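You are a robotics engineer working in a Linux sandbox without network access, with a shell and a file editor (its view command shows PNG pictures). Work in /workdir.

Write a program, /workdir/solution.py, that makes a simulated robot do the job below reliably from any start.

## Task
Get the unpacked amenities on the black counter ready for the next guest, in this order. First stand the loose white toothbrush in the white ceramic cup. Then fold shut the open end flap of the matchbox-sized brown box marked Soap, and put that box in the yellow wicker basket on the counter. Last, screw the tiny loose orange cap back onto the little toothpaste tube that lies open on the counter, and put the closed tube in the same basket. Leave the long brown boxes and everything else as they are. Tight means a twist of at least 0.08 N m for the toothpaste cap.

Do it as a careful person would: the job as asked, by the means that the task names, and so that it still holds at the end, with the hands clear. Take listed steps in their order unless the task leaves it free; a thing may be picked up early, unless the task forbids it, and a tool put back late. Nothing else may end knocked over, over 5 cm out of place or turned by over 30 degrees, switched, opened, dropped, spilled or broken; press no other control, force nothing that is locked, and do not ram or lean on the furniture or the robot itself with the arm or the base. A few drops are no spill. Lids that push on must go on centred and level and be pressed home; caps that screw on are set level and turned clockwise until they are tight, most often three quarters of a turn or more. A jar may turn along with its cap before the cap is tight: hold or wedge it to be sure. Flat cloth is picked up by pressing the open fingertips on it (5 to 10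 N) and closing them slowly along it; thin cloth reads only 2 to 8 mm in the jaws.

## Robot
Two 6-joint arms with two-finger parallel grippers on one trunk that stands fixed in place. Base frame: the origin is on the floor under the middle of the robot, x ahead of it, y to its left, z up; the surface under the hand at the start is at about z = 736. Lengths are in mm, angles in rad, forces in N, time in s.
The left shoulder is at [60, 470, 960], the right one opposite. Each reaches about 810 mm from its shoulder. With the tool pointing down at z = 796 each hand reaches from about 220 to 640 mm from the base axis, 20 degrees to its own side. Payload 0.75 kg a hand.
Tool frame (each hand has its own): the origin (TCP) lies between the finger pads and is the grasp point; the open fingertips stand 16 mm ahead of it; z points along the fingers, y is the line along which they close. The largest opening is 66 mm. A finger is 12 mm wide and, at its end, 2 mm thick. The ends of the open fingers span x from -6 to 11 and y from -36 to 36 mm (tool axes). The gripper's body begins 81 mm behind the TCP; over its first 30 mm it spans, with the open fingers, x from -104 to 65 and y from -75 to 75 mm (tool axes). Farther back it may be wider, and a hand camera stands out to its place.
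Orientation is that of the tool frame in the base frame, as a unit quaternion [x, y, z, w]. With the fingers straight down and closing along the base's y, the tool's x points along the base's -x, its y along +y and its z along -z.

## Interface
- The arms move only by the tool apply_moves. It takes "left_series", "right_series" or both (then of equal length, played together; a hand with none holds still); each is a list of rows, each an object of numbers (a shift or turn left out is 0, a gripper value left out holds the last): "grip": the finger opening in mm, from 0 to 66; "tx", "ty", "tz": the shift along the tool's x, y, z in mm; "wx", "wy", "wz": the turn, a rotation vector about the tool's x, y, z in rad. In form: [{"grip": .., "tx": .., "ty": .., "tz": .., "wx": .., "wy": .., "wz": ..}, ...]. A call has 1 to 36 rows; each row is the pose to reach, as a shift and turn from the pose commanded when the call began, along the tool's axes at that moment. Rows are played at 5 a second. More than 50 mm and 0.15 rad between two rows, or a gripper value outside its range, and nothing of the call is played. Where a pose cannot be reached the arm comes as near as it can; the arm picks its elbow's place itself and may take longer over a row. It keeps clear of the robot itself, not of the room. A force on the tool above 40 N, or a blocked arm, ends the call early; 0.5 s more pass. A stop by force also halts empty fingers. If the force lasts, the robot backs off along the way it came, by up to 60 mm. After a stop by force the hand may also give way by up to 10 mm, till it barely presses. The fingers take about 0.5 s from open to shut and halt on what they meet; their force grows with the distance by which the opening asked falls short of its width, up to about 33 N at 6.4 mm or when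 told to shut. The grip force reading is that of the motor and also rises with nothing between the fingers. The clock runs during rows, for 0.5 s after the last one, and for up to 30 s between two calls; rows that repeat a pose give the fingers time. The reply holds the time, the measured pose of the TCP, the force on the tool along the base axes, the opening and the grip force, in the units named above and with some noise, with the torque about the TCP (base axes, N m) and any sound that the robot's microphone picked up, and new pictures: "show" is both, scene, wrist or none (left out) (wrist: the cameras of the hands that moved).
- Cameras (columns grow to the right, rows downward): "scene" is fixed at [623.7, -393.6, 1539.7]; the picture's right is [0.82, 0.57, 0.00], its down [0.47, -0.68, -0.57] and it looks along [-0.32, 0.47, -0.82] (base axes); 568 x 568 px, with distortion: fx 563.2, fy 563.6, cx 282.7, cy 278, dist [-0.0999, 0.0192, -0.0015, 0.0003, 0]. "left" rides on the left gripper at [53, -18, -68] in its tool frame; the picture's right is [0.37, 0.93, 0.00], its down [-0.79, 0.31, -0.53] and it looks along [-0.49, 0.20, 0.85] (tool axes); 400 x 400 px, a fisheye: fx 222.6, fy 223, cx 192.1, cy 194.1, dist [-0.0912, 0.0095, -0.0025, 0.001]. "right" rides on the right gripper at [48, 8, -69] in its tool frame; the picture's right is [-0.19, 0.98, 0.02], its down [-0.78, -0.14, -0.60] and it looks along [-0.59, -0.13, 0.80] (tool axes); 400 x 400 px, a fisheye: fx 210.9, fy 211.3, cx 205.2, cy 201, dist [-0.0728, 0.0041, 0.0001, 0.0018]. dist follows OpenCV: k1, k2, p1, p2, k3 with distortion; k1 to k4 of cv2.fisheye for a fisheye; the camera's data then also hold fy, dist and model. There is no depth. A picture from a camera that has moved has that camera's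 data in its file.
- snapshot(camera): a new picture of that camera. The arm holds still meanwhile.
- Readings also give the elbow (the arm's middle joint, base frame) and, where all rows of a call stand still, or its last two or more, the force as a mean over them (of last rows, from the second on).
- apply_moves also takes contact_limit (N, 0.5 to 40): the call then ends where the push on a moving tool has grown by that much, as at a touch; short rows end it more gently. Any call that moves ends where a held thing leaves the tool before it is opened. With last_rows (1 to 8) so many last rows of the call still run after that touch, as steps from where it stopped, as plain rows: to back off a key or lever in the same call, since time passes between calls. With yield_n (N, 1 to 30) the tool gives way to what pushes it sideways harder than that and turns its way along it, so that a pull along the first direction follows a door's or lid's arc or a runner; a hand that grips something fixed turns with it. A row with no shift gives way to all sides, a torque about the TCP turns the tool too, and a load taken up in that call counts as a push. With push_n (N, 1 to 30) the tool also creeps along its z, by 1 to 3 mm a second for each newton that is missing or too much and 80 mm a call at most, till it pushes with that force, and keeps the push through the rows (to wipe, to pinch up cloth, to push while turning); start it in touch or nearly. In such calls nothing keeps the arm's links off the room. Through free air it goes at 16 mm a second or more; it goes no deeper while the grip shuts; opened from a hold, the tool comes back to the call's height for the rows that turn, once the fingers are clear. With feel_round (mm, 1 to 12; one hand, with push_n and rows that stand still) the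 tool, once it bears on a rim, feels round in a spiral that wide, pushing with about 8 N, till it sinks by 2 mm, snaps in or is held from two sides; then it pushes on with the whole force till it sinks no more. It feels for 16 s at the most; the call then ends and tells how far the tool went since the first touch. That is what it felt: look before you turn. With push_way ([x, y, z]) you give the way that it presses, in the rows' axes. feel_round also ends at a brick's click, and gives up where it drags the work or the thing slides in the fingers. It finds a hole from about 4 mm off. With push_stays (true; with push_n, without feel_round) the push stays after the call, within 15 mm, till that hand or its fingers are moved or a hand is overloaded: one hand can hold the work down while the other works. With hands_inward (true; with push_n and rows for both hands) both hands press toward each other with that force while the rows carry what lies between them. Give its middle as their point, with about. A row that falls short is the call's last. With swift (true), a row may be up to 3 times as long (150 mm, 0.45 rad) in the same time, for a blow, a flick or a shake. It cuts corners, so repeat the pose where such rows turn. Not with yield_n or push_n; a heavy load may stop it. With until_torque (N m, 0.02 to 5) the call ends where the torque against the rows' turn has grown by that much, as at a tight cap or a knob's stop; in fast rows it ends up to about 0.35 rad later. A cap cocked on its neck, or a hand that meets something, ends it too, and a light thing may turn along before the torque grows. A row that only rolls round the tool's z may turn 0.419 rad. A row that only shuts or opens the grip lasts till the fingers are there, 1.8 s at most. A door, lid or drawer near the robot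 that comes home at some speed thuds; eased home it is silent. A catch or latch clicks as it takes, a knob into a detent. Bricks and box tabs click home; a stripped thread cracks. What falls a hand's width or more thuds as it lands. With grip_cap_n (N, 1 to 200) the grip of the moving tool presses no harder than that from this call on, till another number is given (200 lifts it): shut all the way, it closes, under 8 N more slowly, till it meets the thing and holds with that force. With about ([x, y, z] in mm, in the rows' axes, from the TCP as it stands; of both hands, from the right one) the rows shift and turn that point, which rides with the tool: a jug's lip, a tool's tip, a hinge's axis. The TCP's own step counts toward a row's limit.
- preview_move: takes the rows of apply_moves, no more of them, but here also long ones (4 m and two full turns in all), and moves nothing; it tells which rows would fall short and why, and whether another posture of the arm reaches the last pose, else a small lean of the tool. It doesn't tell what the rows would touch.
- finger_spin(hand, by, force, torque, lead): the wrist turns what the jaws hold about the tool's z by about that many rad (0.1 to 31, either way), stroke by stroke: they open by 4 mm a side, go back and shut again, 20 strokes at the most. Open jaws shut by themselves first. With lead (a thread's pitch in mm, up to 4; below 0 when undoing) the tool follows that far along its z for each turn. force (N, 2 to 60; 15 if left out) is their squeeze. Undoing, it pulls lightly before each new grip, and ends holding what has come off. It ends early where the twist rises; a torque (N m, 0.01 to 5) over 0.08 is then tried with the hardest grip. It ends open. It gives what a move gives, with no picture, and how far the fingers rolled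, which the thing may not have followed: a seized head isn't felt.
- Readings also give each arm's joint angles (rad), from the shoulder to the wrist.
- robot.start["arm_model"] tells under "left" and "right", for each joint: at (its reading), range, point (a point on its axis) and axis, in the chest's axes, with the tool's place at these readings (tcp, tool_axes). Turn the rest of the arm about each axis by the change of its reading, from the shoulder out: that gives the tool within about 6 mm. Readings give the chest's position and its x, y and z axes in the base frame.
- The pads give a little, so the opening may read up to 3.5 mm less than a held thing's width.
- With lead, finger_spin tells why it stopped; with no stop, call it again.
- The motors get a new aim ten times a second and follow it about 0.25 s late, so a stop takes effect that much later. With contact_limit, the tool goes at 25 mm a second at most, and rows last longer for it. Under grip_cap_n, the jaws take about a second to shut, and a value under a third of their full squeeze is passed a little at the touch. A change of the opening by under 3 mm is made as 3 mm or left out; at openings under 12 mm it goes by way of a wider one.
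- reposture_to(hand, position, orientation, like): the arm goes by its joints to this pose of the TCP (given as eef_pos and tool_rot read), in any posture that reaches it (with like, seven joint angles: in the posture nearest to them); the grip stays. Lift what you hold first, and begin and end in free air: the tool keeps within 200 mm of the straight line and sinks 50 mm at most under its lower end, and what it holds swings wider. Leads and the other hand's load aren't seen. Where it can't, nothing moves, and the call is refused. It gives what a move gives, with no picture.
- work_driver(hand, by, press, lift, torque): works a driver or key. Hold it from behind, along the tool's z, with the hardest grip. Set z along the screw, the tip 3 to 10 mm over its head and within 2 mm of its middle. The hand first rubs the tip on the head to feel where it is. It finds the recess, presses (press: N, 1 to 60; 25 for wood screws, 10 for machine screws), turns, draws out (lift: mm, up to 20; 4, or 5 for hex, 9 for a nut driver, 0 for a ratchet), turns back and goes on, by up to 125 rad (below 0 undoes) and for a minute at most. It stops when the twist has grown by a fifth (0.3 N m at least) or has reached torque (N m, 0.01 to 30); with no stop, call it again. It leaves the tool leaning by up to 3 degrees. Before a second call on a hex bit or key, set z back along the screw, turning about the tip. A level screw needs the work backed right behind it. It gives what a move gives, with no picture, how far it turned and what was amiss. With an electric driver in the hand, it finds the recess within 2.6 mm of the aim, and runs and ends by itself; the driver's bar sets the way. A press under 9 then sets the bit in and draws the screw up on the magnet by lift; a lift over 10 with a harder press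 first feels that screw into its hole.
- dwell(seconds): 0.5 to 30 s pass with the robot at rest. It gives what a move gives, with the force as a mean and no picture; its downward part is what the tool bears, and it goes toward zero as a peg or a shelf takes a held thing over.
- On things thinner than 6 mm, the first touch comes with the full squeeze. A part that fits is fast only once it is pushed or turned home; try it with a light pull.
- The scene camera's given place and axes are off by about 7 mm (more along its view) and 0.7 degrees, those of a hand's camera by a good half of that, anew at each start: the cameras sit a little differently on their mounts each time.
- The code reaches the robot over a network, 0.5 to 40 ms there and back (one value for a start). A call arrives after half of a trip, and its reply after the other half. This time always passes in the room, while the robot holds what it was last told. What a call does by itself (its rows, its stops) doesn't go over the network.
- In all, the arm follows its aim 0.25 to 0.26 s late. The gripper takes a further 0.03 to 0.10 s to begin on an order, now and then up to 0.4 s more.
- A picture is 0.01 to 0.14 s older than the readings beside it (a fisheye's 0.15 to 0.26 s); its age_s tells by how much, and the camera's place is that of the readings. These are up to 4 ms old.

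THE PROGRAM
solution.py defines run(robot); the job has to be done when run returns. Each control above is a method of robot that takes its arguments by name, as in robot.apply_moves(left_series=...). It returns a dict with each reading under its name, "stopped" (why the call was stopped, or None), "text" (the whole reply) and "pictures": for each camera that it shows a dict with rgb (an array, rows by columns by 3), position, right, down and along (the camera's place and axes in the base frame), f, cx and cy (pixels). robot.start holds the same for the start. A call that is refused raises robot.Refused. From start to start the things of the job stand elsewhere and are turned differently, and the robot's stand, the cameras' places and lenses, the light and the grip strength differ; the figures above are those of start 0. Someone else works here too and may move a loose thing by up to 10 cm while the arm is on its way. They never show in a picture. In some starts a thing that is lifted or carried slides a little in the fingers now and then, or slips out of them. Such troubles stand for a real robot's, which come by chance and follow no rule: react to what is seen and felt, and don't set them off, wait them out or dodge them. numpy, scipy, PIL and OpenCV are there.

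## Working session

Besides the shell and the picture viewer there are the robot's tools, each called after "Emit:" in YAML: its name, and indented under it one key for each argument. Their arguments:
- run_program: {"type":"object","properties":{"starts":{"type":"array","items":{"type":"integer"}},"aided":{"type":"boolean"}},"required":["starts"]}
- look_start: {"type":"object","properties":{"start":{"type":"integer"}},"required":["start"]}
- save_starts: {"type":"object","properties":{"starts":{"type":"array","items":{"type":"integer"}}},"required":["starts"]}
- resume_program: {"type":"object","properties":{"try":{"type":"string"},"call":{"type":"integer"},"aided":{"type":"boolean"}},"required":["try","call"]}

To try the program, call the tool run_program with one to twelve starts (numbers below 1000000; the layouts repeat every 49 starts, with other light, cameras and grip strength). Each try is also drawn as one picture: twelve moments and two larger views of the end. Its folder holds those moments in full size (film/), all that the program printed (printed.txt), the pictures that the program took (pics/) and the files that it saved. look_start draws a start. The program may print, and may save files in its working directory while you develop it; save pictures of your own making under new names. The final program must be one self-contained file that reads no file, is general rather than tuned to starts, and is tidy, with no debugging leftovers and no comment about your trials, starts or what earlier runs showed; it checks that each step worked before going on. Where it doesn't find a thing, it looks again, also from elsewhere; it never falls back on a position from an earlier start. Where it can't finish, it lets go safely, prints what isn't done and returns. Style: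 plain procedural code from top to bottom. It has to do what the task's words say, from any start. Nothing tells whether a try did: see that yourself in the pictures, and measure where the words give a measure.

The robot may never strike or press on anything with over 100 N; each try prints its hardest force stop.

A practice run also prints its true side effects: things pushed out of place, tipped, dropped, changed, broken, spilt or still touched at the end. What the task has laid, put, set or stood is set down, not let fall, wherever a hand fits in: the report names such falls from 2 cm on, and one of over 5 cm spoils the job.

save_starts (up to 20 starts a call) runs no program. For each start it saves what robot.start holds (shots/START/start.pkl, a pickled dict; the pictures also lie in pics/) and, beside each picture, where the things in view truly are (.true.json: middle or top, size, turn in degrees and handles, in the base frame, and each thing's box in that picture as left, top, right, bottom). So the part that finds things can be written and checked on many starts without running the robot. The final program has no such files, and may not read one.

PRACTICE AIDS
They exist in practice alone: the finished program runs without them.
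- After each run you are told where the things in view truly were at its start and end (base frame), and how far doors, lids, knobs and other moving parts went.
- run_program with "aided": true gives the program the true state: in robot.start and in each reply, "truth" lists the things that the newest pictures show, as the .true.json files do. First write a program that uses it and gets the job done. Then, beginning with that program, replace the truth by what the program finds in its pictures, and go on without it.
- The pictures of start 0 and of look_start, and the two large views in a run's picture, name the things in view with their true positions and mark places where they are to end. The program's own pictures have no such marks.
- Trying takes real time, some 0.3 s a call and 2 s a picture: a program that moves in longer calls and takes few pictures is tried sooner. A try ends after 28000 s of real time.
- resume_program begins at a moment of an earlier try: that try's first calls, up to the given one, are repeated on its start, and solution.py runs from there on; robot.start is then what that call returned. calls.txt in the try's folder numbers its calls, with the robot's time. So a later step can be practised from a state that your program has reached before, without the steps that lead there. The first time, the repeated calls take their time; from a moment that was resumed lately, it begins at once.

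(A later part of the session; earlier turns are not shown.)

```bash
cd /workdir && sed -n 1,520p solution.py
```

```text
import itertools

import cv2
import numpy as np
from scipy.optimize import least_squares
from scipy.spatial.transform import Rotation

HANDS = ("left", "right")
OTHER = {"left": "right", "right": "left"}
SIDE = {"left": 1.0, "right": -1.0}
JOINTS = [0, 1, 3, 4, 5, 6]
EX, EY, EZ = np.eye(3)
TIP = 16.0

W = {}


class Trouble(Exception):
    """A step did not work out."""


# ---------------------------------------------------------------- geometry

def unit(v):
    v = np.asarray(v, float)
    return v / (np.linalg.norm(v, axis=-1, keepdims=True) + 1e-12)


def length(v):
    return float(np.linalg.norm(v))


def turn(vector):
    return cv2.Rodrigues(np.array(vector, float))[0]


def turn_of(matrix):
    return Rotation.from_matrix(matrix).as_rotvec()


def heading(angle):
    return np.array([np.cos(angle), np.sin(angle), 0.0])


def frame(position=(0, 0, 0), axes=np.eye(3)):
    pose = np.eye(4)
    pose[:3, :3], pose[:3, 3] = axes, position
    return pose


def inverse(pose):
    return frame(-pose[:3, :3].T @ pose[:3, 3], pose[:3, :3].T)


def placed(pose, points):
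    return np.asarray(points, float) @ pose[:3, :3].T + pose[:3, 3]


def shifted(pose, shift):
    return frame(pose[:3, 3] + shift, pose[:3, :3])


def nudged(pose, change):
    """The pose shifted by change[:3] and turned in place by change[3:] degrees."""
    return frame(pose[:3, 3] + change[:3], turn(np.radians(change[3:6])) @ pose[:3, :3])


def apart(a, b):
    """How far two poses are from each other, with a turn counted at 40 mm from its axis."""
    return length(a[:3, 3] - b[:3, 3]) + 40 * length(turn_of(a[:3, :3].T @ b[:3, :3]))


def pointing_down(yaw, pitch=0.0, lean=0.0):
    """Tool axes with -x along the heading yaw and the fingers swung toward it by pitch."""
    return turn(EZ * yaw) @ turn(EX * lean) @ turn(-EY * pitch) @ np.diag([-1.0, 1.0, -1.0])


# -------------------------------------------------------------- kinematics

def chain(arm, angles):
    pose = np.eye(4)
    for axis, point, angle in zip(arm["axes"], arm["points"], angles):
        spin = turn(axis * angle)
        pose = pose @ frame(point - spin @ point, spin)
    return pose


def read_arm(start, hand):
    """The arm's joint axes and tool pose with all joints at zero."""
    model = start["arm_model"][hand]
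    chest = EZ * start["chest position"][2]
    given = {"axes": unit(np.array(model["axis"])[JOINTS]), "points": np.array(model["point"])[JOINTS] + chest}
    back = -np.array(model["at"])[JOINTS]
    links = [chain(given, back[:k]) for k in range(7)]
    tool = frame(model["tcp"] + chest, turn(turn_of(np.array(model["tool_axes"]).T)))
    return {"axes": np.array([links[k][:3, :3] @ given["axes"][k] for k in range(6)]),
            "points": np.array([placed(links[k], given["points"][k]) for k in range(6)]),
            "tool": links[6] @ tool, "range": np.array(model["range"])[JOINTS]}


def forward(hand, angles):
    return chain(W["arm"][hand], angles) @ W["arm"][hand]["tool"]


def angle_about(axis, a, b):
    return np.arctan2(axis @ np.cross(a, b), a @ b - (axis @ a) * (axis @ b))


def backward(hand, pose):
    """Joint angles for a pose as the motors read it (elbow up, wrist bent down), or None."""
    arm = W["arm"][hand]
    axes, (_, shoulder, elbow, _, wrist, _) = arm["axes"], arm["points"]
    aim = pose
    for _ in range(2):
        whole = aim @ inverse(arm["tool"])
        reach = placed(whole, wrist) - shoulder
        upper, fore = elbow - shoulder, wrist - elbow
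        bend = (reach @ reach - upper @ upper - fore @ fore) / (2 * length(upper) * length(fore))
        if abs(bend) >= 1:
            return None
        q = np.zeros(6)
        q[0] = angle_about(axes[0], np.cross(axes[1], EZ), reach)
        q[2] = np.arccos(bend) - angle_about(axes[2], upper, fore)
        q[1] = angle_about(axes[1], upper + turn(axes[2] * q[2]) @ fore, turn(-axes[0] * q[0]) @ reach)
        basis = np.column_stack([axes[3], axes[4], np.cross(axes[3], axes[4])])
        rest = basis.T @ chain(arm, q[:3])[:3, :3].T @ whole[:3, :3] @ basis
        q[3] = np.arctan2(rest[1, 0], -rest[2, 0])
        q[4] = np.arccos(np.clip(rest[0, 0], -1, 1))
        q[5] = np.arctan2(rest[0, 1], rest[0, 2]) * np.sign(axes[3] @ axes[5])
        aim = pose @ inverse(forward(hand, q)) @ aim
    return q


def true_pose(hand, angles, errors=None):
    """Where the tool really is at these joint readings, by the calibrated errors."""
    errors = W["errors"][hand] if errors is None else errors
    return stand(hand, errors) @ forward(hand, angles + np.radians(errors[:6]))


def stand(hand, errors):
    shoulder = frame(W["arm"][hand]["points"][1])
    return nudged(shoulder, errors[12:18]) @ inverse(shoulder)


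def angles_for(hand, pose):
    """The joint readings at which the tool really has this pose, or None."""
    errors = W["errors"][hand]
    q = backward(hand, inverse(stand(hand, errors)) @ pose)
    return None if q is None else q - np.radians(errors[:6])


def read_pose(reply, hand):
    return frame(reply[hand + "_eef_pos"], Rotation.from_quat(reply[hand + "_tool_rot"]).as_matrix())


def read_angles(reply, hand):
    """The joint readings, refined by the finer reading of the tool's position."""
    q = np.array(reply[hand + "_joint angles"])[JOINTS]
    position = forward(hand, q)[:3, 3]
    slopes = np.array([(forward(hand, q + step)[:3, 3] - position) * 1e4 for step in np.eye(6) * 1e-4]).T
    return q + np.linalg.pinv(slopes) @ (reply[hand + "_eef_pos"] - position)


# ----------------------------------------------------------------- cameras

def blur(image, sigma):
    return cv2.GaussianBlur(image, (0, 0), sigma)


def lens(picture, points):
    """Pixels of points that are given in the camera's axes."""
    k = picture["dist"]
    x, y, z = points[..., 0], points[..., 1], points[..., 2]
    if picture["model"] == "fisheye":
        across = np.hypot(x, y) + 1e-9
        angle = np.arctan2(across, z)
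        a2 = np.minimum(angle * angle, 2.0)
        scale = angle * (1 + a2 * (k[0] + a2 * (k[1] + a2 * (k[2] + a2 * k[3])))) / across
        u, v = x * scale, y * scale
    else:
        x, y = x / np.maximum(z, 1e-3), y / np.maximum(z, 1e-3)
        r2 = np.minimum(x * x + y * y, 1.0)
        scale = 1 + r2 * (k[0] + r2 * (k[1] + r2 * k[4]))
        u = x * scale + 2 * k[2] * x * y + k[3] * (r2 + 2 * x * x)
        v = y * scale + k[2] * (r2 + 2 * y * y) + 2 * k[3] * x * y
    return np.stack([u * picture["f"] + picture["cx"], v * picture["fy"] + picture["cy"]], -1)


def pixels(view, points):
    return lens(view["picture"], placed(inverse(view["pose"]), points))


def sample(image, at):
    at = np.asarray(at, np.float32)
    return cv2.remap(image, at[..., 0], at[..., 1], cv2.INTER_LINEAR)


def on_level(pose, rays, height):
    """Where rays in a camera's axes meet a level plane."""
    ways = rays @ pose[:3, :3].T
    return pose[:3, 3] + ways * ((height - pose[2, 3]) / ways[..., 2:])


def finger_hulls(opening):
    sections = (((-8, 14), (-5, 8), 20), ((-22, 24), (-5, 40), -38), ((-22, 28), (-5, 40), -70))
    return [np.array([(x, side * (opening / 2 + y), z) for xs, ys, z in sections for x in xs for y in ys])
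            for side in (-1, 1)]


def block(xs, ys, zs):
    return np.array(list(itertools.product(xs, ys, zs)), float)


def arm_hulls(reply, hand):
    """Convex pieces that cover an arm and its hand."""
    pose = true_pose(hand, read_angles(reply, hand))
    hulls = finger_hulls(reply[hand + "_opening"])
    hulls += [block((-35, 35), (-78, 78), (-75, -125)), block((-110, 72), (-35, 35), (-55, -140))]
    joints = [W["arm"][hand]["points"][1], reply[hand + "_elbow"], placed(pose, -200 * EZ), placed(pose, -120 * EZ)]
    cube = block(*[(-42, 42)] * 3)
    return [placed(pose, hull) for hull in hulls] + [np.vstack([cube + a, cube + b]) for a, b in zip(joints, joints[1:])]


def blank_out(view, mask, hull):
    ahead = placed(inverse(view["pose"]), hull)
    ahead = ahead[ahead[:, 2] > 0]
    if len(ahead) > 2:
        cv2.fillConvexPoly(mask, cv2.convexHull(lens(view["picture"], ahead).astype(np.int32)), 0)


def camera_pose(view, errors=None):
    errors = W["errors"][view["camera"]] if errors is None else errors
    if view["camera"] == "scene":
        return nudged(view["given"], errors)
    return true_pose(view["camera"], view["angles"], errors) @ nudged(view["mount"], errors[6:12])


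def make_view(reply, camera):
    """A picture with its camera's pose and a mask of the pixels that the robot does not hide."""
    picture = reply["pictures"][camera]
    axes = np.array([picture["right"], picture["down"], picture["along"]]).T
    view = {"camera": camera, "picture": picture, "given": frame(picture["position"], turn(turn_of(axes)))}
    free = np.ones(picture["rgb"].shape[:2], np.uint8)
    if camera in HANDS:
        view["angles"] = read_angles(reply, camera)
        view["mount"] = inverse(forward(camera, view["angles"])) @ view["given"]
        radius = lens(picture, np.array([0.82, 0.0, 0.57]))[0] - picture["cx"]
        free = cv2.circle(0 * free, (int(picture["cx"]), int(picture["cy"])), int(radius), 1, -1)
    view["pose"] = camera_pose(view)
    view["hands"] = {hand: (true_pose(hand, read_angles(reply, hand)), reply[hand + "_opening"]) for hand in HANDS}
    hulls = {hand: arm_hulls(reply, hand) for hand in HANDS}
    view["framed"] = np.pad(free[2:-2, 2:-2], 2)
    view["clear"] = view["framed"].copy()
    for hull in [hull for hand in HANDS if hand != camera for hull in hulls[hand][2:]]:
        blank_out(view, view["clear"], hull)
    view["free"] = view["clear"].copy()
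    for hull in hulls["left"][:2] + hulls["right"][:2]:
        blank_out(view, view["free"], hull)
    return view


# ------------------------------- calibration on the counter's marble pattern

CELL = 1.5
GRID = np.stack(np.meshgrid(np.arange(180, 740, CELL), np.arange(-460, 460, CELL), indexing="ij"), -1)
ARM_SPREAD = np.array([1.5, 0.5, 0.5, 3, 3, 3, 4, 4, 5, 0.4, 0.4, 0.4, 1.5, 1.5, 1.5, 0.2, 0.2, 0.01])
SCENE_SPREAD = np.array([8, 8, 8, 0.6, 0.6, 0.6])


def pattern(view):
    """The bare counter's pattern as seen from straight above, and how well each cell is seen."""
    ground = np.dstack([GRID, np.full(GRID.shape[:2], W["counter"])])
    at = pixels(view, ground)
    colour = sample(view["picture"]["rgb"].astype(np.float32), at)
    away = np.linalg.norm(ground - view["pose"][:3, 3], axis=2)
    above = view["pose"][2, 3] - W["counter"]
    coarse = away * away / above / view["picture"]["f"]
    bare = (sample(view["free"], at) > 0) & (coarse < 5) & (above > 0.3 * away)
    if bare.sum() < 100:
        return np.zeros(bare.shape, np.float32), np.zeros(bare.shape, np.float32)
    grey, soft = colour.mean(2), blur(colour, 1.0)
    tint = np.log((soft[..., 0] + 10) / (soft[..., 2] + 10))
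    things = (grey > 2.6 * np.median(grey[bare]) + 10) | (np.abs(tint - np.median(tint[bare])) > 0.16)
    bare = (bare & (cv2.dilate(things.astype(np.uint8), np.ones((7, 7))) == 0)).astype(np.float32)

    def mean(values, sigma):
        return blur(values * bare, sigma) / (blur(bare, sigma) + 1e-3)

    shade = np.log(grey + 8)
    spots = mean(shade, 1.1) - mean(shade, 5)
    return spots * bare / (np.sqrt(mean(spots * spots, 6)) + 0.004), (bare / (1 + coarse ** 2)).astype(np.float32)


def mosaic(views):
    patterns = [pattern(view) for view in views]
    weight = sum(seen for _, seen in patterns)
    return sum(spots * seen for spots, seen in patterns) / (weight + 1e-6), weight


def match_patches(view, chart, reach):
    """Finds patches of the chart in the view: their cell numbers and their rays in the camera's axes."""
    half = 16
    spots, seen = pattern(view)
    spots = np.pad(spots, reach)
    full = [cv2.blur((weight > 0.01).astype(np.float32), (2 * half + 1,) * 2) > 0.7 for weight in (seen, chart[1])]
    cells, places = [], []
    for i, j in itertools.product(*(range(half, n - half, half) for n in seen.shape)):
        if not (full[0][i, j] and full[1][i, j]):
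            continue
        score = cv2.matchTemplate(spots[i - half:i + half + 1 + 2 * reach, j - half:j + half + 1 + 2 * reach],
                                  chart[0][i - half:i + half + 1, j - half:j + half + 1], cv2.TM_CCORR_NORMED)
        _, best, _, (b, a) = cv2.minMaxLoc(score)
        if best > 0.35 and 0 < min(a, b) and max(a, b) < 2 * reach:
            before, after = score[[a - 1, a], [b, b - 1]], score[[a + 1, a], [b, b + 1]]
            shift = np.array([a, b]) - reach + (after - before) / (2 * (2 * best - after - before) + 1e-9)
            cells.append(i * GRID.shape[1] + j)
            places.append([*(GRID[i, j] + shift * CELL), W["counter"]])
    return np.array(cells, int), placed(inverse(view["pose"]), np.reshape(places, (-1, 3)))


def register(view, chart, reaches):
    """Moves the view's pose until its pattern lies on the chart, and keeps the matches that agree."""
    first, change = view["pose"], np.zeros(6)
    view["cells"] = np.zeros(0, int)
    for reach in reaches:
        cells, rays = match_patches(view, chart, reach)
        goals = GRID.reshape(-1, 2)[cells]

        def misses(x):
            return on_level(nudged(first, x), rays, W["counter"])[:, :2] - goals

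        agree = np.ones(len(cells), bool)
        if reach > 10 and len(cells) >= 10:
            agree = cv2.estimateAffine2D(misses(change) + goals, goals, ransacReprojThreshold=4, maxIters=5000)[1].ravel() > 0
        if agree.sum() < 10:
            view["pose"] = first
            return False
        change = least_squares(lambda x: np.append(misses(x)[agree], x / [20, 20, 20, 5, 5, 5]), change,
                               loss="soft_l1", f_scale=0.7, max_nfev=15).x
        view["pose"] = nudged(first, change)
    agree = np.linalg.norm(misses(change), axis=1) < 1.8
    if agree.sum() < max(12, 0.5 * len(agree)):
        view["pose"] = first
        return False
    view["cells"], view["rays"] = cells[agree], rays[agree]
    return True


def adjust(views):
    """Fits joint offsets, camera mounts and the counter's height so that all views agree."""
    views = [view for view in views if len(view["cells"])]
    _, spot, count = np.unique(np.concatenate([view["cells"] for view in views]), return_inverse=True, return_counts=True)
    spread = np.concatenate([ARM_SPREAD, ARM_SPREAD, SCENE_SPREAD])

    def split(x):
        return dict(zip(("left", "right", "scene"), np.split(x[1:], [len(ARM_SPREAD), 2 * len(ARM_SPREAD)])))

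    def misses(x):
        errors = split(x)
        hits = np.concatenate([on_level(camera_pose(view, errors[view["camera"]]), view["rays"], x[0]) for view in views])
        apart = [hits[:, k] - (np.bincount(spot, hits[:, k]) / count)[spot] for k in (0, 1)]
        return np.concatenate([apart[0] / 3, apart[1] / 3, x[1:] / spread])

    guess = np.concatenate([[W["counter"]], W["errors"]["left"], W["errors"]["right"], W["errors"]["scene"]])
    fit = least_squares(misses, guess, x_scale=np.append(5, spread), max_nfev=12)
    W["counter"], W["errors"] = float(fit.x[0]), split(fit.x)


def calibrate(views):
    """Calibrates from the scene picture (the first view) and pictures of both hands."""
    known = views[:1]
    for reaches in ((36, 8, 4), (14, 4), (4,)):
        chart = mosaic(known)
        known = [view for view in views if register(view, chart, reaches)]
        adjust(known)
        for view in views:
            view["pose"] = camera_pose(view)
    W["views"], W["chart"] = known, mosaic(known)


# ------------------------------------------------------------------ motion

STICTION = np.array([2.2, 17.5, 6.0, 1.8, 3.6, 2.3]) / 1000
ROW_KEYS = ("tx", "ty", "tz", "wx", "wy", "wz")


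def angles(hand):
    return W["angles"][hand]


def tool(hand):
    return true_pose(hand, angles(hand))


def opening(hand):
    return W["reply"][hand + "_opening"]


def note(reply):
    W["reply"], W["angles"] = reply, {hand: read_angles(reply, hand) for hand in HANDS}
    W["heard"] += str(reply.get("heard", ""))
    return reply


def row_to(start, pose, grip):
    step = inverse(start) @ pose
    row = dict(zip(ROW_KEYS, map(float, [*step[:3, 3], *turn_of(step[:3, :3])])))
    if grip is not None:
        row["grip"] = float(grip)
    return row


def play(paths, grips=None, show="none", **options):
    """Sends the motors through lists of poses, one per hand, and returns the reason of a stop."""
    count = max(map(len, paths.values()))
    paths = {hand: list(path) + [path[-1]] * (count - len(path)) for hand, path in paths.items()}
    for first in range(0, count, 20):
        rows = {hand + "_series": [row_to(W["aim"][hand], pose, (grips or {}).get(hand)) for pose in path[first:first + 20]]
                for hand, path in paths.items()}
        reply = note(W["robot"].apply_moves(show=show if first + 20 >= count else "none", **rows, **options))
        if reply["stopped"]:
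            W["aim"] = {hand: read_pose(reply, hand) for hand in HANDS}
            return reply["stopped"]
        W["aim"].update({hand: path[:first + 20][-1] for hand, path in paths.items()})
    return None


def follow(routes, grips=None, rest=4, free=True, **options):
    """Leads the joints through lists of angles, ahead of them by as much as their friction holds back."""
    paths, before = {}, {hand: angles(hand) for hand in routes}
    ways = {}
    for hand, route in routes.items():
        way, last, paths[hand] = np.zeros(6), before[hand], []
        for q in route:
            way = np.clip(way + (q - last) / 0.0015, -1, 1)
            paths[hand].append(forward(hand, q + W["sag"][hand] + STICTION * way))
            last = q
        paths[hand] += paths[hand][-1:] * rest
        ways[hand] = way
    stop = play(paths, grips, **options)
    if free and not stop:
        for hand, route in routes.items():
            ahead = route[-1] + W["sag"][hand] + STICTION * ways[hand] - angles(hand)
            slid = (np.abs(angles(hand) - before[hand]) > 0.003) & (np.abs(ways[hand]) == 1)
            shown = np.where(slid, ahead - STICTION * ways[hand], np.clip(W["sag"][hand], ahead - STICTION, ahead + STICTION))
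            W["sag"][hand] = np.clip(0.7 * W["sag"][hand] + 0.3 * shown, -0.03, 0.03)
    return stop


def small_steps(poses, step):
    return all(length(a[:3, 3] - b[:3, 3]) <= step and length(turn_of(a[:3, :3].T @ b[:3, :3])) <= 0.1
               for a, b in zip(poses, poses[1:]))


def swing_route(hand, goal, step=28):
    """Angles on the way to a pose, joint by joint."""
    start, end = angles(hand), angles_for(hand, goal)
    if end is None:
        raise Trouble("a pose is out of the %s arm's reach" % hand)
    for count in itertools.count(1):
        route = np.linspace(start, end, count + 1)
        if small_steps([forward(hand, q) for q in route], step):
            return list(route[1:])


def line_route(hand, corners, step=12):
    """Angles on straight lines through poses."""
    route, start = [], tool(hand)
    for goal in corners:
        shift, spin = goal[:3, 3] - start[:3, 3], turn_of(goal[:3, :3] @ start[:3, :3].T)
        count = int(max(length(shift) / step, length(spin) / 0.09)) + 1
        route += [angles_for(hand, frame(start[:3, 3] + shift * k / count, turn(spin * k / count) @ start[:3, :3]))
                  for k in range(1, count + 1)]
        start = goal
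    if any(q is None for q in route) or np.abs(np.diff([angles(hand)] + route, axis=0)).max() > 0.6:
        raise Trouble("a path is out of the %s arm's reach" % hand)
    return route


def check(stop):
    if stop:
        raise Trouble(stop)


def slide(hand, *corners, step=12, grip=None, **options):
    check(follow({hand: line_route(hand, corners, step)}, {hand: grip}, **options))


def set_grip(hand, width, force=200):
    check(play({hand: [W["aim"][hand]] * 3}, {hand: width}, grip_cap_n=force))


def last_views():
    return [make_view(W["reply"], camera) for camera in ("scene", *HANDS) if camera in W["reply"]["pictures"]]


def glance(show="both"):
    """Pictures from where the cameras are."""
    check(play({hand: [W["aim"][hand]] for hand in HANDS}, show=show))
    return last_views()


# ------------------------------------------------- fitting shapes to outlines

def rings(profile, corners=20):
    """A body along z, as a stack of ellipses given by rows of z and the two half axes."""
    around = np.linspace(0, 2 * np.pi, corners, endpoint=False)
    return np.array([np.column_stack([a * np.cos(around), b * np.sin(around), z + 0 * around]) for z, a, b in profile])


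def behind_fingers(view, points):
    """Which points a finger of either hand hides from the camera."""
    ways = unit(view["pose"][:3, 3] - points)
    sight = points[:, None] + ways[:, None] * np.arange(3, 60, 1.5)[:, None]
    hidden = np.zeros(len(points), bool)
    for pose, width in view["hands"].values():
        x, y, z = np.moveaxis(placed(inverse(pose), sight), -1, 0)
        back, out = TIP + 0.7 - z, np.abs(y) - width / 2
        hidden |= ((back > 0) & (np.abs(x - 2.5) < 6 + 0.25 * back) & (out > 0) & (out < 3.5 + 0.55 * back)).any(1)
    return hidden
```

```bash
cd /workdir && sed -n 520,1100p solution.py
```

```text
    return hidden


def outline(view, body):
    """Points on a body's outline, as mixes of its corners, and their outward normals in the picture."""
    at = pixels(view, body).reshape(-1, 2).astype(np.float32)
    count = body.shape[1]
    hulls = [k * count + cv2.convexHull(at[k * count:(k + 2) * count], returnPoints=False)[:, 0] for k in range(len(body) - 1)]
    mixes, normals = [], []
    for hull in hulls:
        sides = at[np.roll(hull, -1)] - at[hull]
        run = np.append(0, np.cumsum(np.linalg.norm(sides, axis=1)))
        places = np.interp(np.arange(0, run[-1], max(1.5, run[-1] / 150)), run, np.arange(len(run)))
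        side, part = places.astype(int) % len(hull), places[:, None] % 1
        mixes.append(np.eye(len(at))[hull[side]] * (1 - part) + np.eye(len(at))[np.roll(hull, -1)[side]] * part)
        normals.append(unit(sides[side, ::-1] * [1, -1]))
    mixes, normals = np.concatenate(mixes), np.concatenate(normals)
    outer = [all(cv2.pointPolygonTest(at[hull], point, False) < 0 for hull in hulls) for point in mixes @ at + normals]
    shown = outer & ~behind_fingers(view, mixes @ body.reshape(-1, 3)) & (sample(view["clear"], [mixes @ at])[0] > 0)
    return mixes[shown], normals[shown]


def find_edges(view, body, signal, reach):
    """For each outline point the place within reach (mm) where the signal falls off most, and its weight."""
    mixes, normals = outline(view, body)
    if not len(mixes):
        return mixes, normals, normals, np.zeros(0)
    at = mixes @ pixels(view, body).reshape(-1, 2)
    reach = max(2.0, reach * view["picture"]["f"] / length(body.mean((0, 1)) - view["pose"][:3, 3]))
    offsets = np.arange(-np.ceil(4 * reach) - 2, np.ceil(4 * reach) + 3) / 4
    levels = sample(signal, at[:, None] + normals[:, None] * offsets[:, None])
    falls, offsets = levels[:, :-4] - levels[:, 4:], offsets[2:-2]
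    best = (falls * (1 - 0.5 * (offsets / reach) ** 2)).argmax(1)
    strength = falls[np.arange(len(at)), best]
    return mixes, normals, at + normals * offsets[best, None], np.clip(2 * strength - 0.5, 0, 1)


def fit_outlines(sights, guess, spread, reaches=(5, 3, 1.5, 1)):
    """Fits numbers so that bodies match their pictures. A sight is a view, its signal and the body by the numbers.

    Returns the numbers and, for each sight, the share of its outline that was found in place."""
    x = guess = np.array(guess, float)
    for reach in reaches:
        edges = [find_edges(view, body(x), signal, reach) for view, signal, body in sights]

        def gaps(x):
            return [((mixes @ pixels(view, body(x)).reshape(-1, 2) - places) * normals).sum(1)
                    for (view, _, body), (mixes, normals, places, _) in zip(sights, edges)]

        def misses(x):
            gap = np.concatenate(gaps(x))
            soft = gap / (1 + (gap / (0.5 * reach)) ** 2) ** 0.35
            return np.append(soft * np.concatenate([edge[3] for edge in edges]), (x - guess) / spread)

        x = least_squares(misses, x, x_scale=spread, max_nfev=8).x
    return x, [float(((np.abs(gap) < 1.2) * edge[3]).sum() / (len(gap) + 3)) for gap, edge in zip(gaps(x), edges)]


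# ----------------------------------------------------------- finding things

def level_grid(low, high, cell):
    xs, ys = (np.arange(a, b, cell) for a, b in zip(low[:2], high[:2]))
    return np.stack(np.meshgrid(xs, ys, [W["counter"]], indexing="ij"), -1)[:, :, 0]


def colour_cast(camera):
    """The colour in which a camera shows the neutral counter."""
    colours = np.concatenate([sample(blur(view["picture"]["rgb"].astype(np.float32), 2), lens(view["picture"], view["rays"])[None])[0]
                              for view in W["views"] if view["camera"] == camera] or [np.ones((1, 3))])
    return np.median((colours + 1) / (colours.mean(1, keepdims=True) + 1), 0).astype(np.float32)


def balanced(view):
    """The picture without its colour cast, and the counter's brightness in it."""
    if "balanced" not in view:
        image = view["picture"]["rgb"].astype(np.float32) / colour_cast(view["camera"])
        at = pixels(view, level_grid((250, -400), (680, 400), 5))
        counter = sample(image.mean(2), at)[sample(view["free"], at) > 0]
        view["balanced"] = image, float(np.clip(np.percentile(np.append(counter, 30), 35), 12, 45))
    return view["balanced"]


def top_view(views, grid):
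    """Joins views on a level grid, in units of the counter's brightness. The middle one of them is free of glare."""
    layers = []
    for view in views:
        image, level = balanced(view)
        at = pixels(view, grid)
        layers.append(np.where(sample(view["free"], at)[..., None] > 0, sample(image, at) / level, np.inf))
    layers = np.array(layers)
    light = layers.sum(3)
    middle = np.maximum(np.isfinite(light).sum(0) - 1, 0) // 2
    chosen = np.take_along_axis(np.argsort(light, 0), middle[None], 0)
    return np.nan_to_num(np.take_along_axis(layers, chosen[..., None], 0)[0], posinf=1.0).astype(np.float32)


def ramp(values, low, high):
    return np.clip((values - low) / (high - low), 0, 1)


def likeness(name, colours):
    """How much each cell of a top view has a thing's colour, and how much it speaks against a free rim round it."""
    red, green, blue = np.moveaxis(blur(colours, 0.7) + 0.01, -1, 0)
    white, warm = ramp(blue, 1.8, 4), ramp(red - blue, 0.5, 1.7)
    if name == "brush":
        return white, white
    if name == "tube":
        return white * (0.55 + 0.9 * ramp(green / red, 1.08, 1.25)), white
    if name == "cap":
        return 1.3 * warm * ramp(red / green, 1.25, 1.45), 2 * warm
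    if name == "box":
        brown = ramp(red, 1.2, 2) * ramp(red / green, 1.04, 1.14) * ramp(green / blue, 1.5, 1.2)
        return brown, brown
    if name == "cup":
        ridge = 1.5 * ramp(blue / cv2.morphologyEx(blue, cv2.MORPH_OPEN, np.ones((5, 5))), 1.03, 1.3)
        return ridge * ramp(red / green, 1.22, 1.12) * ramp(green / blue, 1.3, 1.15), 0.4 * ridge
    yellow = ramp(red, 1.2, 2) * ramp(green / blue, 1.2, 1.5) * ramp(red / green, 1.0, 1.1)
    return yellow, yellow


def lightness(view):
    return 0.8 * np.sqrt(blur(balanced(view)[0][..., 2], 0.5))


def redness(view):
    image = blur(balanced(view)[0], 0.6)
    return 0.8 * (np.sqrt(image[..., 0]) - 0.6 * np.sqrt(image[..., 2]))


def yellowness(view):
    image = blur(balanced(view)[0], 0.8) + 8
    return 3 * ramp(image[..., 0] / image[..., 2], 1.1, 1.7)


def fine_lines(view):
    shade = np.log(balanced(view)[0].mean(2) + 10)
    return np.clip(25 * (blur(shade, 0.7) - blur(shade, 2)), 0, 3)


# Each thing has its own axes with z along it. A lying thing's x points down, its z to the head, neck or flap.
BODY = {
    "brush": rings([(-88.5, 1.5, 2), (-83, 3, 5), (10, 3, 5.3), (40, 2.5, 3), (55, 2.5, 3), (63, 2.5, 5.5), (84, 2.5, 5.5),
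                    (88.5, 2, 2.5)], 12),
    "tube": rings([(0, 2.9, 2.9), (-5.7, 2.9, 2.9), (-7.8, 6.1, 6.1), (-33.5, 5.1, 7.0), (-63, 0.8, 10.1)]),
    "cap": rings([(0, 5.9, 5.9), (10.6, 5.6, 5.6)]),
    "box": rings([(-26.3, 0.1, 19.3), (26.3, 0.1, 19.3)], 4) - 8 * EX,
    "cup": rings([(0, 35, 35), (101, 36.5, 36.5)], 32),
    "basket": rings([(0, 95, 95), (48, 110, 110)], 48)}
SIGNAL = {"brush": lightness, "tube": lightness, "cap": redness, "box": fine_lines, "cup": lightness, "basket": yellowness}
AXIS_HEIGHT = {"brush": 3.5, "tube": 6.6, "box": 8.0}
FOOTPRINT = {"brush": (88, 4.5, 9), "tube": (31, 7.5, 9), "cap": (6, 6, 9), "box": (28, 18, 14), "cup": (37, 37, 9),
             "basket": (92, 92, 30)}
LEVELS = {"brush": (5,), "tube": (9,), "cap": (8,), "box": (16,), "cup": (100,), "basket": (8, 44)}
FLOOR = {"cup": 6.0, "basket": 8.0}


def resting(name, x, y, yaw, floor=0.0, tipped=0):
    """The pose of a thing with its middle over a spot of a level floor. What stands may be tipped by some quarter turns."""
    height, quarters = (AXIS_HEIGHT[name], 1) if name in AXIS_HEIGHT else (middle_of(name)[2], tipped)
    return frame((x, y, W["counter"] + floor + height), turn(EZ * yaw) @ turn(EY * quarters * np.pi / 2)) @ frame(-middle_of(name))


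def floor_at(name, points):
    """How high over the counter a thing would rest at these places."""
    if name in FLOOR or "basket" not in W["pose"]:
        return 0 * points[..., 0]
    return FLOOR["basket"] * (np.linalg.norm(points[..., :2] - W["pose"]["basket"][:2, 3], axis=-1) < 85)


def body_of(name):
    body = BODY[name] * (W["scale"] if name in ("tube", "cap") else 1)
    return body[..., [1, 0, 2]] if name == "tube" and W["on_edge"] else body


def corners_of(name):
    return block((-8, 8), (-18.5, 0, 18.5), (-26, 0, 26)) if name == "box" else body_of(name).reshape(-1, 3)


def middle_of(name):
    return EZ * (body_of(name)[..., 2].min() + body_of(name)[..., 2].max()) / 2


def place_of(name):
    return placed(W["pose"][name], middle_of(name))


def search(name, views, low, high):
    """The likeliest few poses of a thing in an area, by its colour and footprint. The cup is known by its rim."""
    long, wide, rim = FOOTPRINT[name]
    cell = 4.0 if name == "basket" else 2.0
    half = int(np.hypot(long, wide) + rim) // int(cell) + 1
    grid = level_grid(np.subtract(low, half * cell), np.add(high, half * cell), cell)
    floor = floor_at(name, grid)
    inner, outer = np.min([likeness(name, top_view(views, grid + EZ * (floor[..., None] + level))) for level in LEVELS[name]], 0)
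    across = np.moveaxis(np.mgrid[-half:half + 1, -half:half + 1], 0, -1) * cell
    yaws = np.arange(0, np.pi, 4 / long if long > wide else np.pi)
    scores = []
    for yaw in yaws:
        u, v = np.moveaxis(across @ turn(EZ * yaw)[:2, :2], -1, 0)
        outside = np.maximum(np.abs(u) - long, np.abs(v) - wide) if long > wide else np.hypot(u, v) - long
        inside, around = (outside <= 0) & ((outside > -5) | (name != "cup")), (outside > rim / 3) & (outside < rim)
        score = cv2.filter2D(inner, -1, inside / inside.sum()) - 1.5 * cv2.filter2D(outer, -1, around / around.sum())
        scores.append(np.pad(score[half:-half, half:-half], half))
    best, poses = np.max(scores, 0), []
    while len(poses) < 3 and best.max() > max(0.18, 0.6 * np.max(scores)):
        i, j = np.unravel_index(best.argmax(), best.shape)
        yaw = yaws[np.argmax([score[i, j] for score in scores])]
        poses.append(resting(name, *grid[i, j, :2], yaw, floor[i, j]))
        cv2.circle(best, (int(j), int(i)), half, 0, -1)
    return poses


def nearest_views(views, points, count):
    """The views that show most of the points, the sharpest first."""
    shown = [view for view in views if sample(view["free"], pixels(view, points)[None]).mean() > 0.4]
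    return sorted(shown, key=lambda view: length(view["pose"][:3, 3] - points.mean(0)) / view["picture"]["f"])[:count]


def fit_resting(name, pose, views, reaches):
    """Fits a resting thing's outline. Returns the share of it that was found, the pose and what else was learnt."""
    middle = frame(placed(pose, middle_of(name)))

    def posed(x):
        return nudged(middle, np.array([x[0], x[1], 0, 0, 0, x[2]])) @ inverse(middle) @ pose

    sights = [(view, SIGNAL[name](view), lambda x: placed(posed(x), body_of(name) * (1 + x[3])))
              for view in nearest_views(views, placed(pose, corners_of(name)), 4)]
    if not sights:
        return 0.0, pose, {}
    x, support = fit_outlines(sights, np.zeros(4), np.array([5, 5, 5, 0.02 if name == "tube" else 1e-5]), reaches)
    facts = {"scale": float(np.clip(W["scale"] * (1 + x[3]), 0.88, 1.14)), "on_edge": W["on_edge"]}
    return np.mean(sorted(support)[len(support) // 2:]) - 0.04 * (name == "tube" and W["on_edge"]), posed(x), facts


def refine(name, guesses, views, reaches, enough=0.45):
    """Notes the best fit that one of these poses leads to, if it is a good one. Tells whether it is."""
    on_edge, fits = W["on_edge"], []
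    for state in (not on_edge, on_edge) if name == "tube" else (on_edge,):
        W["on_edge"] = state
        fits += [fit_resting(name, pose, views, reaches) for pose in guesses]
    support, pose, facts = max(fits, key=lambda fit: fit[0])
    if support > enough:
        W["pose"][name] = pose
        W.update(facts)
    return support > enough


def shown_at(views, signal, points):
    """The mean of a signal over each row of points, in the views that show them."""
    total, count = 0, 1e-3
    for view in views:
        at = pixels(view, points)
        free = sample(view["free"], at)
        total, count = total + (sample(signal(view), at) * free).sum(1), count + free.sum(1)
    return total / count


def flap_lines(pose, views, slants=range(90, 166, 4)):
    """How clearly a flap's edges show at the box's front end, at the best of some slants (0 degrees is shut)."""
    rim = [(0.5, -18), (0.7, -18), (0.9, -18), (0.5, 18), (0.7, 18), (0.9, 18)] + [(1, y) for y in range(-18, 19, 4)]
    flaps = [[(15.5 * out * np.cos(angle) - 8, y, 25.5 + 15.5 * out * np.sin(angle)) for out, y in rim]
             for angle in np.radians(slants)]
    return shown_at(views, fine_lines, placed(pose, flaps)).max()


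def front_cue(name, pose, views):
    """A number that is greater when the pose has the box or the brush the right way round."""
    views = nearest_views(views, placed(pose, corners_of(name)), 4)
    if not views:
        return 0.0
    if name == "box":
        return pose[:3, 2] @ W["pose"][name][:3, 2] if W["folded"] else flap_lines(pose, views)
    tail = block([-2], (-3, 0, 3), range(-80, -35, 3))
    return shown_at(views, lambda view: np.sqrt(balanced(view)[0].min(2)), placed(pose, tail)[None])[0]


def reverse(name, pose):
    return pose @ frame(2 * middle_of(name), turn(EX * np.pi))


def ways_round(name, pose, views):
    """Of a pose and its reverse, those that a thing may have. The cap is taken to be turned as it last was."""
    both = [pose, reverse(name, pose)]
    if name in ("box", "brush"):
        return [max(both, key=lambda way: front_cue(name, way, views))]
    if name == "cap":
        return [frame(placed(pose, middle_of(name)), W["pose"].get(name, pose)[:3, :3]) @ frame(-middle_of(name))]
    return both if name == "tube" else [pose]


def mouth_cue(pose, view):
    """Above zero when a view shows a dark hole at the cap's mouth or a plain face at its top, as the pose has them."""
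    toward = unit(placed(inverse(pose), view["pose"][:3, 3]) - middle_of("cap"))[2]
    face = rings([(0, 4.3, 4.3), (0, 1.3, 1.3)]) * W["scale"] + 2 * middle_of("cap") * (toward > 0)
    rim, centre = np.median(sample(balanced(view)[0][..., 1], pixels(view, placed(pose, face))), 1) + 5
    return -toward * abs(toward) * np.clip(np.log(rim / centre) - 0.15, -0.15, 0.15)


def judge_cap(views):
    """Notes from close views whether the cap stands on its mouth, lies or stands on its top. Tells whether they show it."""
    (x, y, _), floor, options = place_of("cap"), floor_at("cap", place_of("cap")), []
    for tipped, yaw in [(0, 0)] + [(1, yaw) for yaw in np.radians(range(0, 180, 15))]:
        pose = resting("cap", x, y, yaw, floor, tipped)
        fits = [fit_resting("cap", pose, [view], (3, 1.5, 1)) for view in views]
        cue = sum(mouth_cue(fit[1], view) for fit, view in zip(fits, views))
        options.append((sum(fit[0] for fit in fits), *((tipped, pose) if cue >= 0 else (2 - tipped, reverse("cap", pose)))))
    _, W["tipped"], pose = max(options, key=lambda option: option[0])
    return refine("cap", [pose], views, (3, 1.5))


def beige(view):
    image, level = balanced(view)
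    red, _, blue = np.moveaxis(cv2.erode(blur(image, 0.7), np.ones((3, 3))) + 1, -1, 0)
    return ramp(red / blue, 1.15, 1.35) * ramp(blue / level, 1, 4)


def handles_toward_x(pose, views):
    """The basket's pose, turned so that its two handles lie on its x axis."""
    turns = [pose @ frame(axes=turn(EZ * yaw)) for yaw in np.radians(range(0, 180, 4))]
    handles = block((-97, 97), range(-30, 31, 5), [63])
    return turns[shown_at(views, beige, np.array([placed(way, handles) for way in turns])).argmax()]


def find(name, views, near=None):
    """Looks for a thing, all over the counter or near a place, and notes its pose. Tells whether it is there."""
    low, high = (230, -430), (730 if name in FLOOR else 610, 430)
    if near is not None:
        low, high = near[:2] - 115, np.minimum(near[:2] + 115, (730 if name in FLOOR else 690, 450))
    for pose in search(name, views, low, high):
        guesses = [way for shift in {"box": (-7, 0, 7), "brush": (-14, 0, 14)}.get(name, (0,))
                   for way in ways_round(name, pose @ frame(EZ * shift), views)]
        if refine(name, guesses, views, (8, 4, 2) if name in FLOOR else (5, 2.5, 1.5)):
            pose = W["pose"][name]
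            W["pose"][name] = handles_toward_x(pose, views) if name == "basket" else ways_round(name, pose, views)[0]
            return True
    return False


# ---------------------------------------------------------------- planning

MAP_CELL = 3.0
MAP = np.stack(np.meshgrid(np.arange(0, 900, MAP_CELL), np.arange(-720, 720, MAP_CELL), indexing="ij"), -1)
OPEN = {"brush": 30, "tube": 32, "cap": 26, "box": 66}
TOO_COSTLY = 25.0


def disc(radius):
    return cv2.getStructuringElement(cv2.MORPH_ELLIPSE, (2 * round(radius / MAP_CELL) + 1,) * 2)


def map_cells(points):
    cells = np.clip(np.rint((points[..., :2] - MAP[0, 0]) / MAP_CELL).astype(int), 0, np.array(MAP.shape[:2]) - 1)
    return cells[..., 0], cells[..., 1]


def map_counter(views):
    """Notes where all views agree on the marble's pattern. Wide patches where they don't may be tall things."""
    patterns = [pattern(view) for view in views]
    total, squares = sum(spots for spots, _ in patterns), sum(spots ** 2 for spots, _ in patterns)
    count = sum(1.0 * (seen > 0) for _, seen in patterns)
    agreement = blur((total ** 2 - squares) / (count ** 2 - count + 1), 6)
    W["bare"] = (sample(agreement, (MAP - GRID[0, 0])[..., ::-1] / CELL) > 0.15).astype(np.uint8)
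    unknown = (W["bare"] == 0) & (MAP[..., 0] > 340)
    for name in set(FLOOR) & set(W["pose"]):
        unknown &= np.linalg.norm(MAP - W["pose"][name][:2, 3], axis=2) > FOOTPRINT[name][0] + 40
    W["clutter"] = 190.0 * cv2.dilate(cv2.erode(unknown.astype(np.uint8), disc(21)), disc(42))
    W["berth"] = cv2.dilate(W["clutter"], disc(54))


def relief(without=None):
    """The heights of what stands on the counter: as they are, and with a margin round them."""
    heights = np.where(MAP[..., 0] < 185, 105.0, 0.0)
    for name, pose in W["pose"].items():
        own = np.zeros(heights.shape)
        x, y = np.moveaxis((MAP - pose[:2, 3]) @ pose[:2, :2], -1, 0)
        if name == "cup":
            own = np.interp(np.hypot(x, y), (30, 31, 38, 39), (FLOOR[name], 102, 102, 0))
        elif name == "basket":
            own = np.interp(np.hypot(x, y), (80, 96, 110, 111), (FLOOR[name], 52, 52, 0))
            own[(np.abs(np.abs(x) - 97) < 12) & (np.abs(y) < 45)] = 72
        elif name != without and name not in W["held"].values():
            corners = placed(pose, corners_of(name))
            cv2.fillConvexPoly(own, cv2.convexHull(np.column_stack(map_cells(corners)[::-1]).astype(np.int32)),
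                               corners[:, 2].max() - W["counter"])
        heights = np.maximum(heights, own)
    return heights, np.maximum(cv2.dilate(heights, disc(15)), W["clutter"])


def hand_points(width):
    """Points on the surface of a hand whose jaws are this wide."""
    points = [block((-2.5 - 0.3 * back, 7.5 + 0.25 * back), np.outer((-1, 1), (width / 2, width / 2 + 3 + 0.4 * back)).ravel(),
                    [TIP - back]) for back in range(0, 78, 7)]
    points += [block((-25, 20), np.linspace(-76, 76, 9), (-65, -105)), block((43, 64), (-25, 0, 25), (-72, -97))]
    points += [block([x], (-22, 0, 22), [z]) for x, z in ((-62, -105), (-82, -99), (-103, -93), (-120, -124), (-80, -143))]
    return np.concatenate(points + [block((-42, 35), (-40, 0, 40), range(-260, -110, 28))])


def crowding(poses, points, heights):
    """How badly points that ride with the tool get into things, or near them, at each pose. The wrist keeps a wide berth."""
    at = np.einsum("nij,pj->npi", poses[:, :3, :3], points) + poses[:, None, :3, 3]
    cells, above = map_cells(at), at[..., 2] - W["counter"]
    margin = np.clip(-0.2 * points[:, 2], 0, 20)
    return (1.5 * np.maximum(heights[0][cells] + 0.2 * margin - above, 0).max(1)
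            + 0.05 * np.maximum(heights[1][cells] + margin - above, 0).max(1)
            + 0.05 * np.clip(W["berth"][cells] + 40 - above, 0, 60 * (points[:, 2] < -110)).max(1))


def stretch(hand, poses):
    """Grows as the arm straightens, where it gets unsteady."""
    reach = np.linalg.norm(poses[:, :3, 3] - 200 * poses[:, :3, 2] - W["arm"][hand]["points"][1], axis=1)
    return (np.maximum(reach - 490, 0) / 40) ** 2 + np.maximum(reach - 585, 0) + (np.maximum(260 - reach, 0) / 40) ** 2


def cramp(hand, pose):
    """Grows as joints near their limits or the wrist straightens, at a pose and above it."""
    worst = 0.0
    for lift in (0, 80):
        q = angles_for(hand, shifted(pose, EZ * lift))
        if q is None:
            return np.inf
        low, high = W["arm"][hand]["range"].T
        room = np.minimum(q - low, high - q).min()
        worst = max(worst, np.inf if room < 0.04 else 8 * max(0.2 - room, 0) + 40 * max(0.55 - q[4], 0) ** 2)
    return worst


def easiest(hand, poses, costs, points, heights, limit=TOO_COSTLY):
    """The lowest whole cost among tool poses, and that pose's number."""
    poses = np.array(poses)
    turns = np.linalg.norm(poses[:, :3, :3] - tool(hand)[:3, :3], axis=(1, 2))
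    costs = costs + stretch(hand, poses) + 0.2 * turns + 2.5 * (1 + poses[:, 2, 2]) ** 2
    near = np.flatnonzero(costs < limit)
    costs[near] += crowding(poses[near], points, heights)
    best = np.inf, None
    for k in np.argsort(costs):
        if costs[k] >= min(limit, best[0]):
            break
        cost = costs[k] + cramp(hand, poses[k])
        if cost < min(limit, best[0]):
            best = cost, k
    return best


def grasp(point, floor, yaw, pitch, across):
    """The tool pose that has a point between the pads and the fingertips just over a floor."""
    axes = pointing_down(yaw, pitch)
    ahead = (point[2] - floor - 5 * abs(np.sin(pitch))) / np.cos(pitch)
    return frame(point - axes @ [across, 0, TIP - ahead], axes)


def holds(name, pitches=(-39, -32, -25, 0, 20, 35, 45)):
    """Ways to hold a thing as it rests: its pose in the tool's axes, and a cost. The first place along it is the best."""
    places, gap, across, yaws, cost = {
        "brush": ((25, 48, -15, -50), 0, 2.5, (0, 180), 3),
        "tube": ((-23,), 0.5, 2.5, (0, 180), 0.5),
        "box": ((0,), 3, 2.5, range(90, 361, 90 if W["shut"] else 180), 0.5),
        "cap": ((middle_of("cap")[2],), 1.8, 1.3, range(0, 360, 90 if W["tipped"] == 1 else 24), 0.5)}[name]
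    pose = resting(name, 0, 0, 0, tipped=W["tipped"])
    return [(inverse(grasp(placed(pose, EZ * along), W["counter"] + gap, yaw, pitch, across)) @ pose,
             cost * pitch ** 2 + 8 * (along != places[0]))
            for along, yaw, pitch in itertools.product(places, np.radians(yaws), np.radians(pitches))]


def laid(name, spots, floor, tilts=(0,), tipped=0):
    """Poses and costs of a thing that is about to be let go just over spots of a floor."""
    poses, costs, heights = [], [], relief(name)
    for tilt, yaw in itertools.product(np.radians(tilts), np.radians(range(0, 360, 15))):
        settled = np.array([resting(name, x, y, yaw, floor) for x, y, _ in spots])
        pose = resting(name, 0, 0, yaw, tipped=tipped) @ frame(axes=turn((EZ if name == "box" else EY) * tilt))
        pose = shifted(pose, -placed(pose, middle_of(name)))
        height = W["counter"] + floor - placed(pose, corners_of(name))[:, 2].min()
        poses += [shifted(pose, (x, y, height)) for x, y, _ in spots]
        costs.append(np.array(spots)[:, 2] + 8 * tilt ** 2 + crowding(settled, corners_of(name), heights))
    return np.array(poses), np.concatenate(costs)


def in_basket(name):
    x, y = W["pose"]["basket"][:2, 3]
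    spots = [(x + a, y + b, abs(np.hypot(a, b) - 30) / 12) for a, b in itertools.product(range(-40, 41, 10), repeat=2)
             if np.hypot(a, b) < 43 and (a + b) % 20 == 0]
    return laid(name, spots, FLOOR["basket"] + 4, (-15, 0, 15))


def on_counter(name, tilts=(0,), righted=0):
    room = cv2.erode(W["bare"] * (relief(name)[1] == 0), disc(48))
    spots = [(x, y, np.hypot(x - 340, y) / 100 + 5 * (room[map_cells(np.array([x, y]))] == 0))
             for x, y in itertools.product(range(310, 420, 25), range(-125, 150, 25))]
    return laid(name, sorted(spots, key=lambda spot: spot[2])[:25], 1.5, tilts, W["tipped"] - righted)


def in_cup(name):
    poses = []
    for way, spin in itertools.product(np.radians(range(0, 360, 45)), np.radians(range(0, 360, 10))):
        axes = turn(np.cross(EZ, heading(way)) * 0.17) @ turn(EZ * spin)
        tail = W["pose"]["cup"][:3, 3] - 16 * heading(way) + EZ * (FLOOR["cup"] + 4)
        poses.append(frame(tail - axes[:, 2] * BODY[name][0, 0, 2], axes))
    return np.array(poses), np.zeros(len(poses))


def loaded_hand(name, hold):
    return np.concatenate([hand_points(OPEN[name]), placed(hold, corners_of(name)[::2])])


def plan_release(hand, name, hold, places, limit=TOO_COSTLY):
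    """The cost and the tool pose of the best among places for a held thing."""
    poses = places[0] @ inverse(hold)
    points = hand_points(OPEN[name]) if name == "brush" else loaded_hand(name, hold)
    cost, k = easiest(hand, poses, places[1], points, relief(name), limit)
    return cost, None if k is None else poses[k]


def plan_grasp(name, places=None, hands=HANDS, ways=None):
    """The cost, the hand and the hold with which a thing is best taken and, if places are given, put in one of them."""
    heights, points = relief(name), hand_points(OPEN[name])
    options = [(easiest(hand, [W["pose"][name] @ inverse(hold)], cost, points, heights)[0], hand, hold)
               for hand in hands for hold, cost in ways or holds(name)]
    best = TOO_COSTLY, None, None
    for cost, hand, hold in sorted(options, key=lambda option: option[0]):
        if places and cost < best[0]:
            cost += plan_release(hand, name, hold, places, best[0] - cost)[0]
        if cost < best[0]:
            best = cost, hand, hold
    return best


# ------------------------------------------------------------ looking round

# Stops of the right hand, which the left one mirrors: x, y, height, yaw, pitch and lean.
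TOUR = ((380, 140, 130, -80, 0, 0), (440, 210, 220, -25, 0, 10), (330, 150, 190, 0, 0, -15), (480, 150, 260, 10, 35, 0),
        (430, 150, 140, 35, 0, 0), (340, 260, 130, 70, 0, 20), (380, 150, 120, 130, 0, 0), (400, 180, 180, 175, -20, 0))
PARK = (300, 250, 260, 33, 34, 0)
SURVEYS = (((420, 250, 240, 60, 20, 0), (340, 130, 230, 0, 20, 0), PARK),
           ((480, 340, 260, 40, 15, 0), (490, 140, 250, 20, 30, 0), (320, 140, 230, 120, 0, 0), PARK))


def stop_pose(hand, x, y, height, yaw, pitch, lean):
    side = SIDE[hand]
    return frame((x, side * y, W["counter"] + height), pointing_down(*np.radians([-side * yaw, pitch, -side * lean])))


def high_route(hand, goal):
    """A swing to a pose, with the shoulder raised midway by as much as it takes to clear what stands there."""
    route, name = np.array(swing_route(hand, goal)), W["held"][hand]
    points, heights = loaded_hand(name, W["hold"][hand]) if name else hand_points(66), relief()
    options = []
    for rise in np.arange(0, 0.5, 0.07):
        way = np.linspace(angles(hand), route[-1], len(route) + int(40 * rise) + 1)
        way[:, 1] -= rise * np.sin(np.linspace(0, np.pi, len(way)))
        poses = np.array([shifted(true_pose(hand, q), -20 * EZ) for q in way])
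        options.append((crowding(poses, points, heights).max() + 3 * rise, list(way[1:])))
        if options[-1][0] <= 3 * rise:
            break
    return min(options, key=lambda option: option[0])[1]


def travel(goals, **options):
    """Swings hands to poses: empty ones open, full ones checked for their load."""
    routes = {hand: high_route(hand, goal) for hand, goal in goals.items()}
    check(follow(routes, {hand: 66 for hand in goals if not W["held"][hand]}, **options))
    for hand in HANDS:
        if W["held"][hand]:
            confirm_hold(hand)


def park(hands=HANDS):
    travel({hand: stop_pose(hand, *PARK) for hand in hands})


def make_way(hand):
    """Parks the other hand if it is idle."""
    other = OTHER[hand]
    if not W["held"][other] and apart(tool(other), stop_pose(other, *PARK)) > 30:
        park([other])


def tour(stops):
    """Takes both hands through stops and returns their pictures, with the scene's at the end."""
    views = []
    for stop in stops:
        travel({hand: stop_pose(hand, *stop) for hand in HANDS}, show="both" if stop is PARK else "wrist")
        views += last_views()
```

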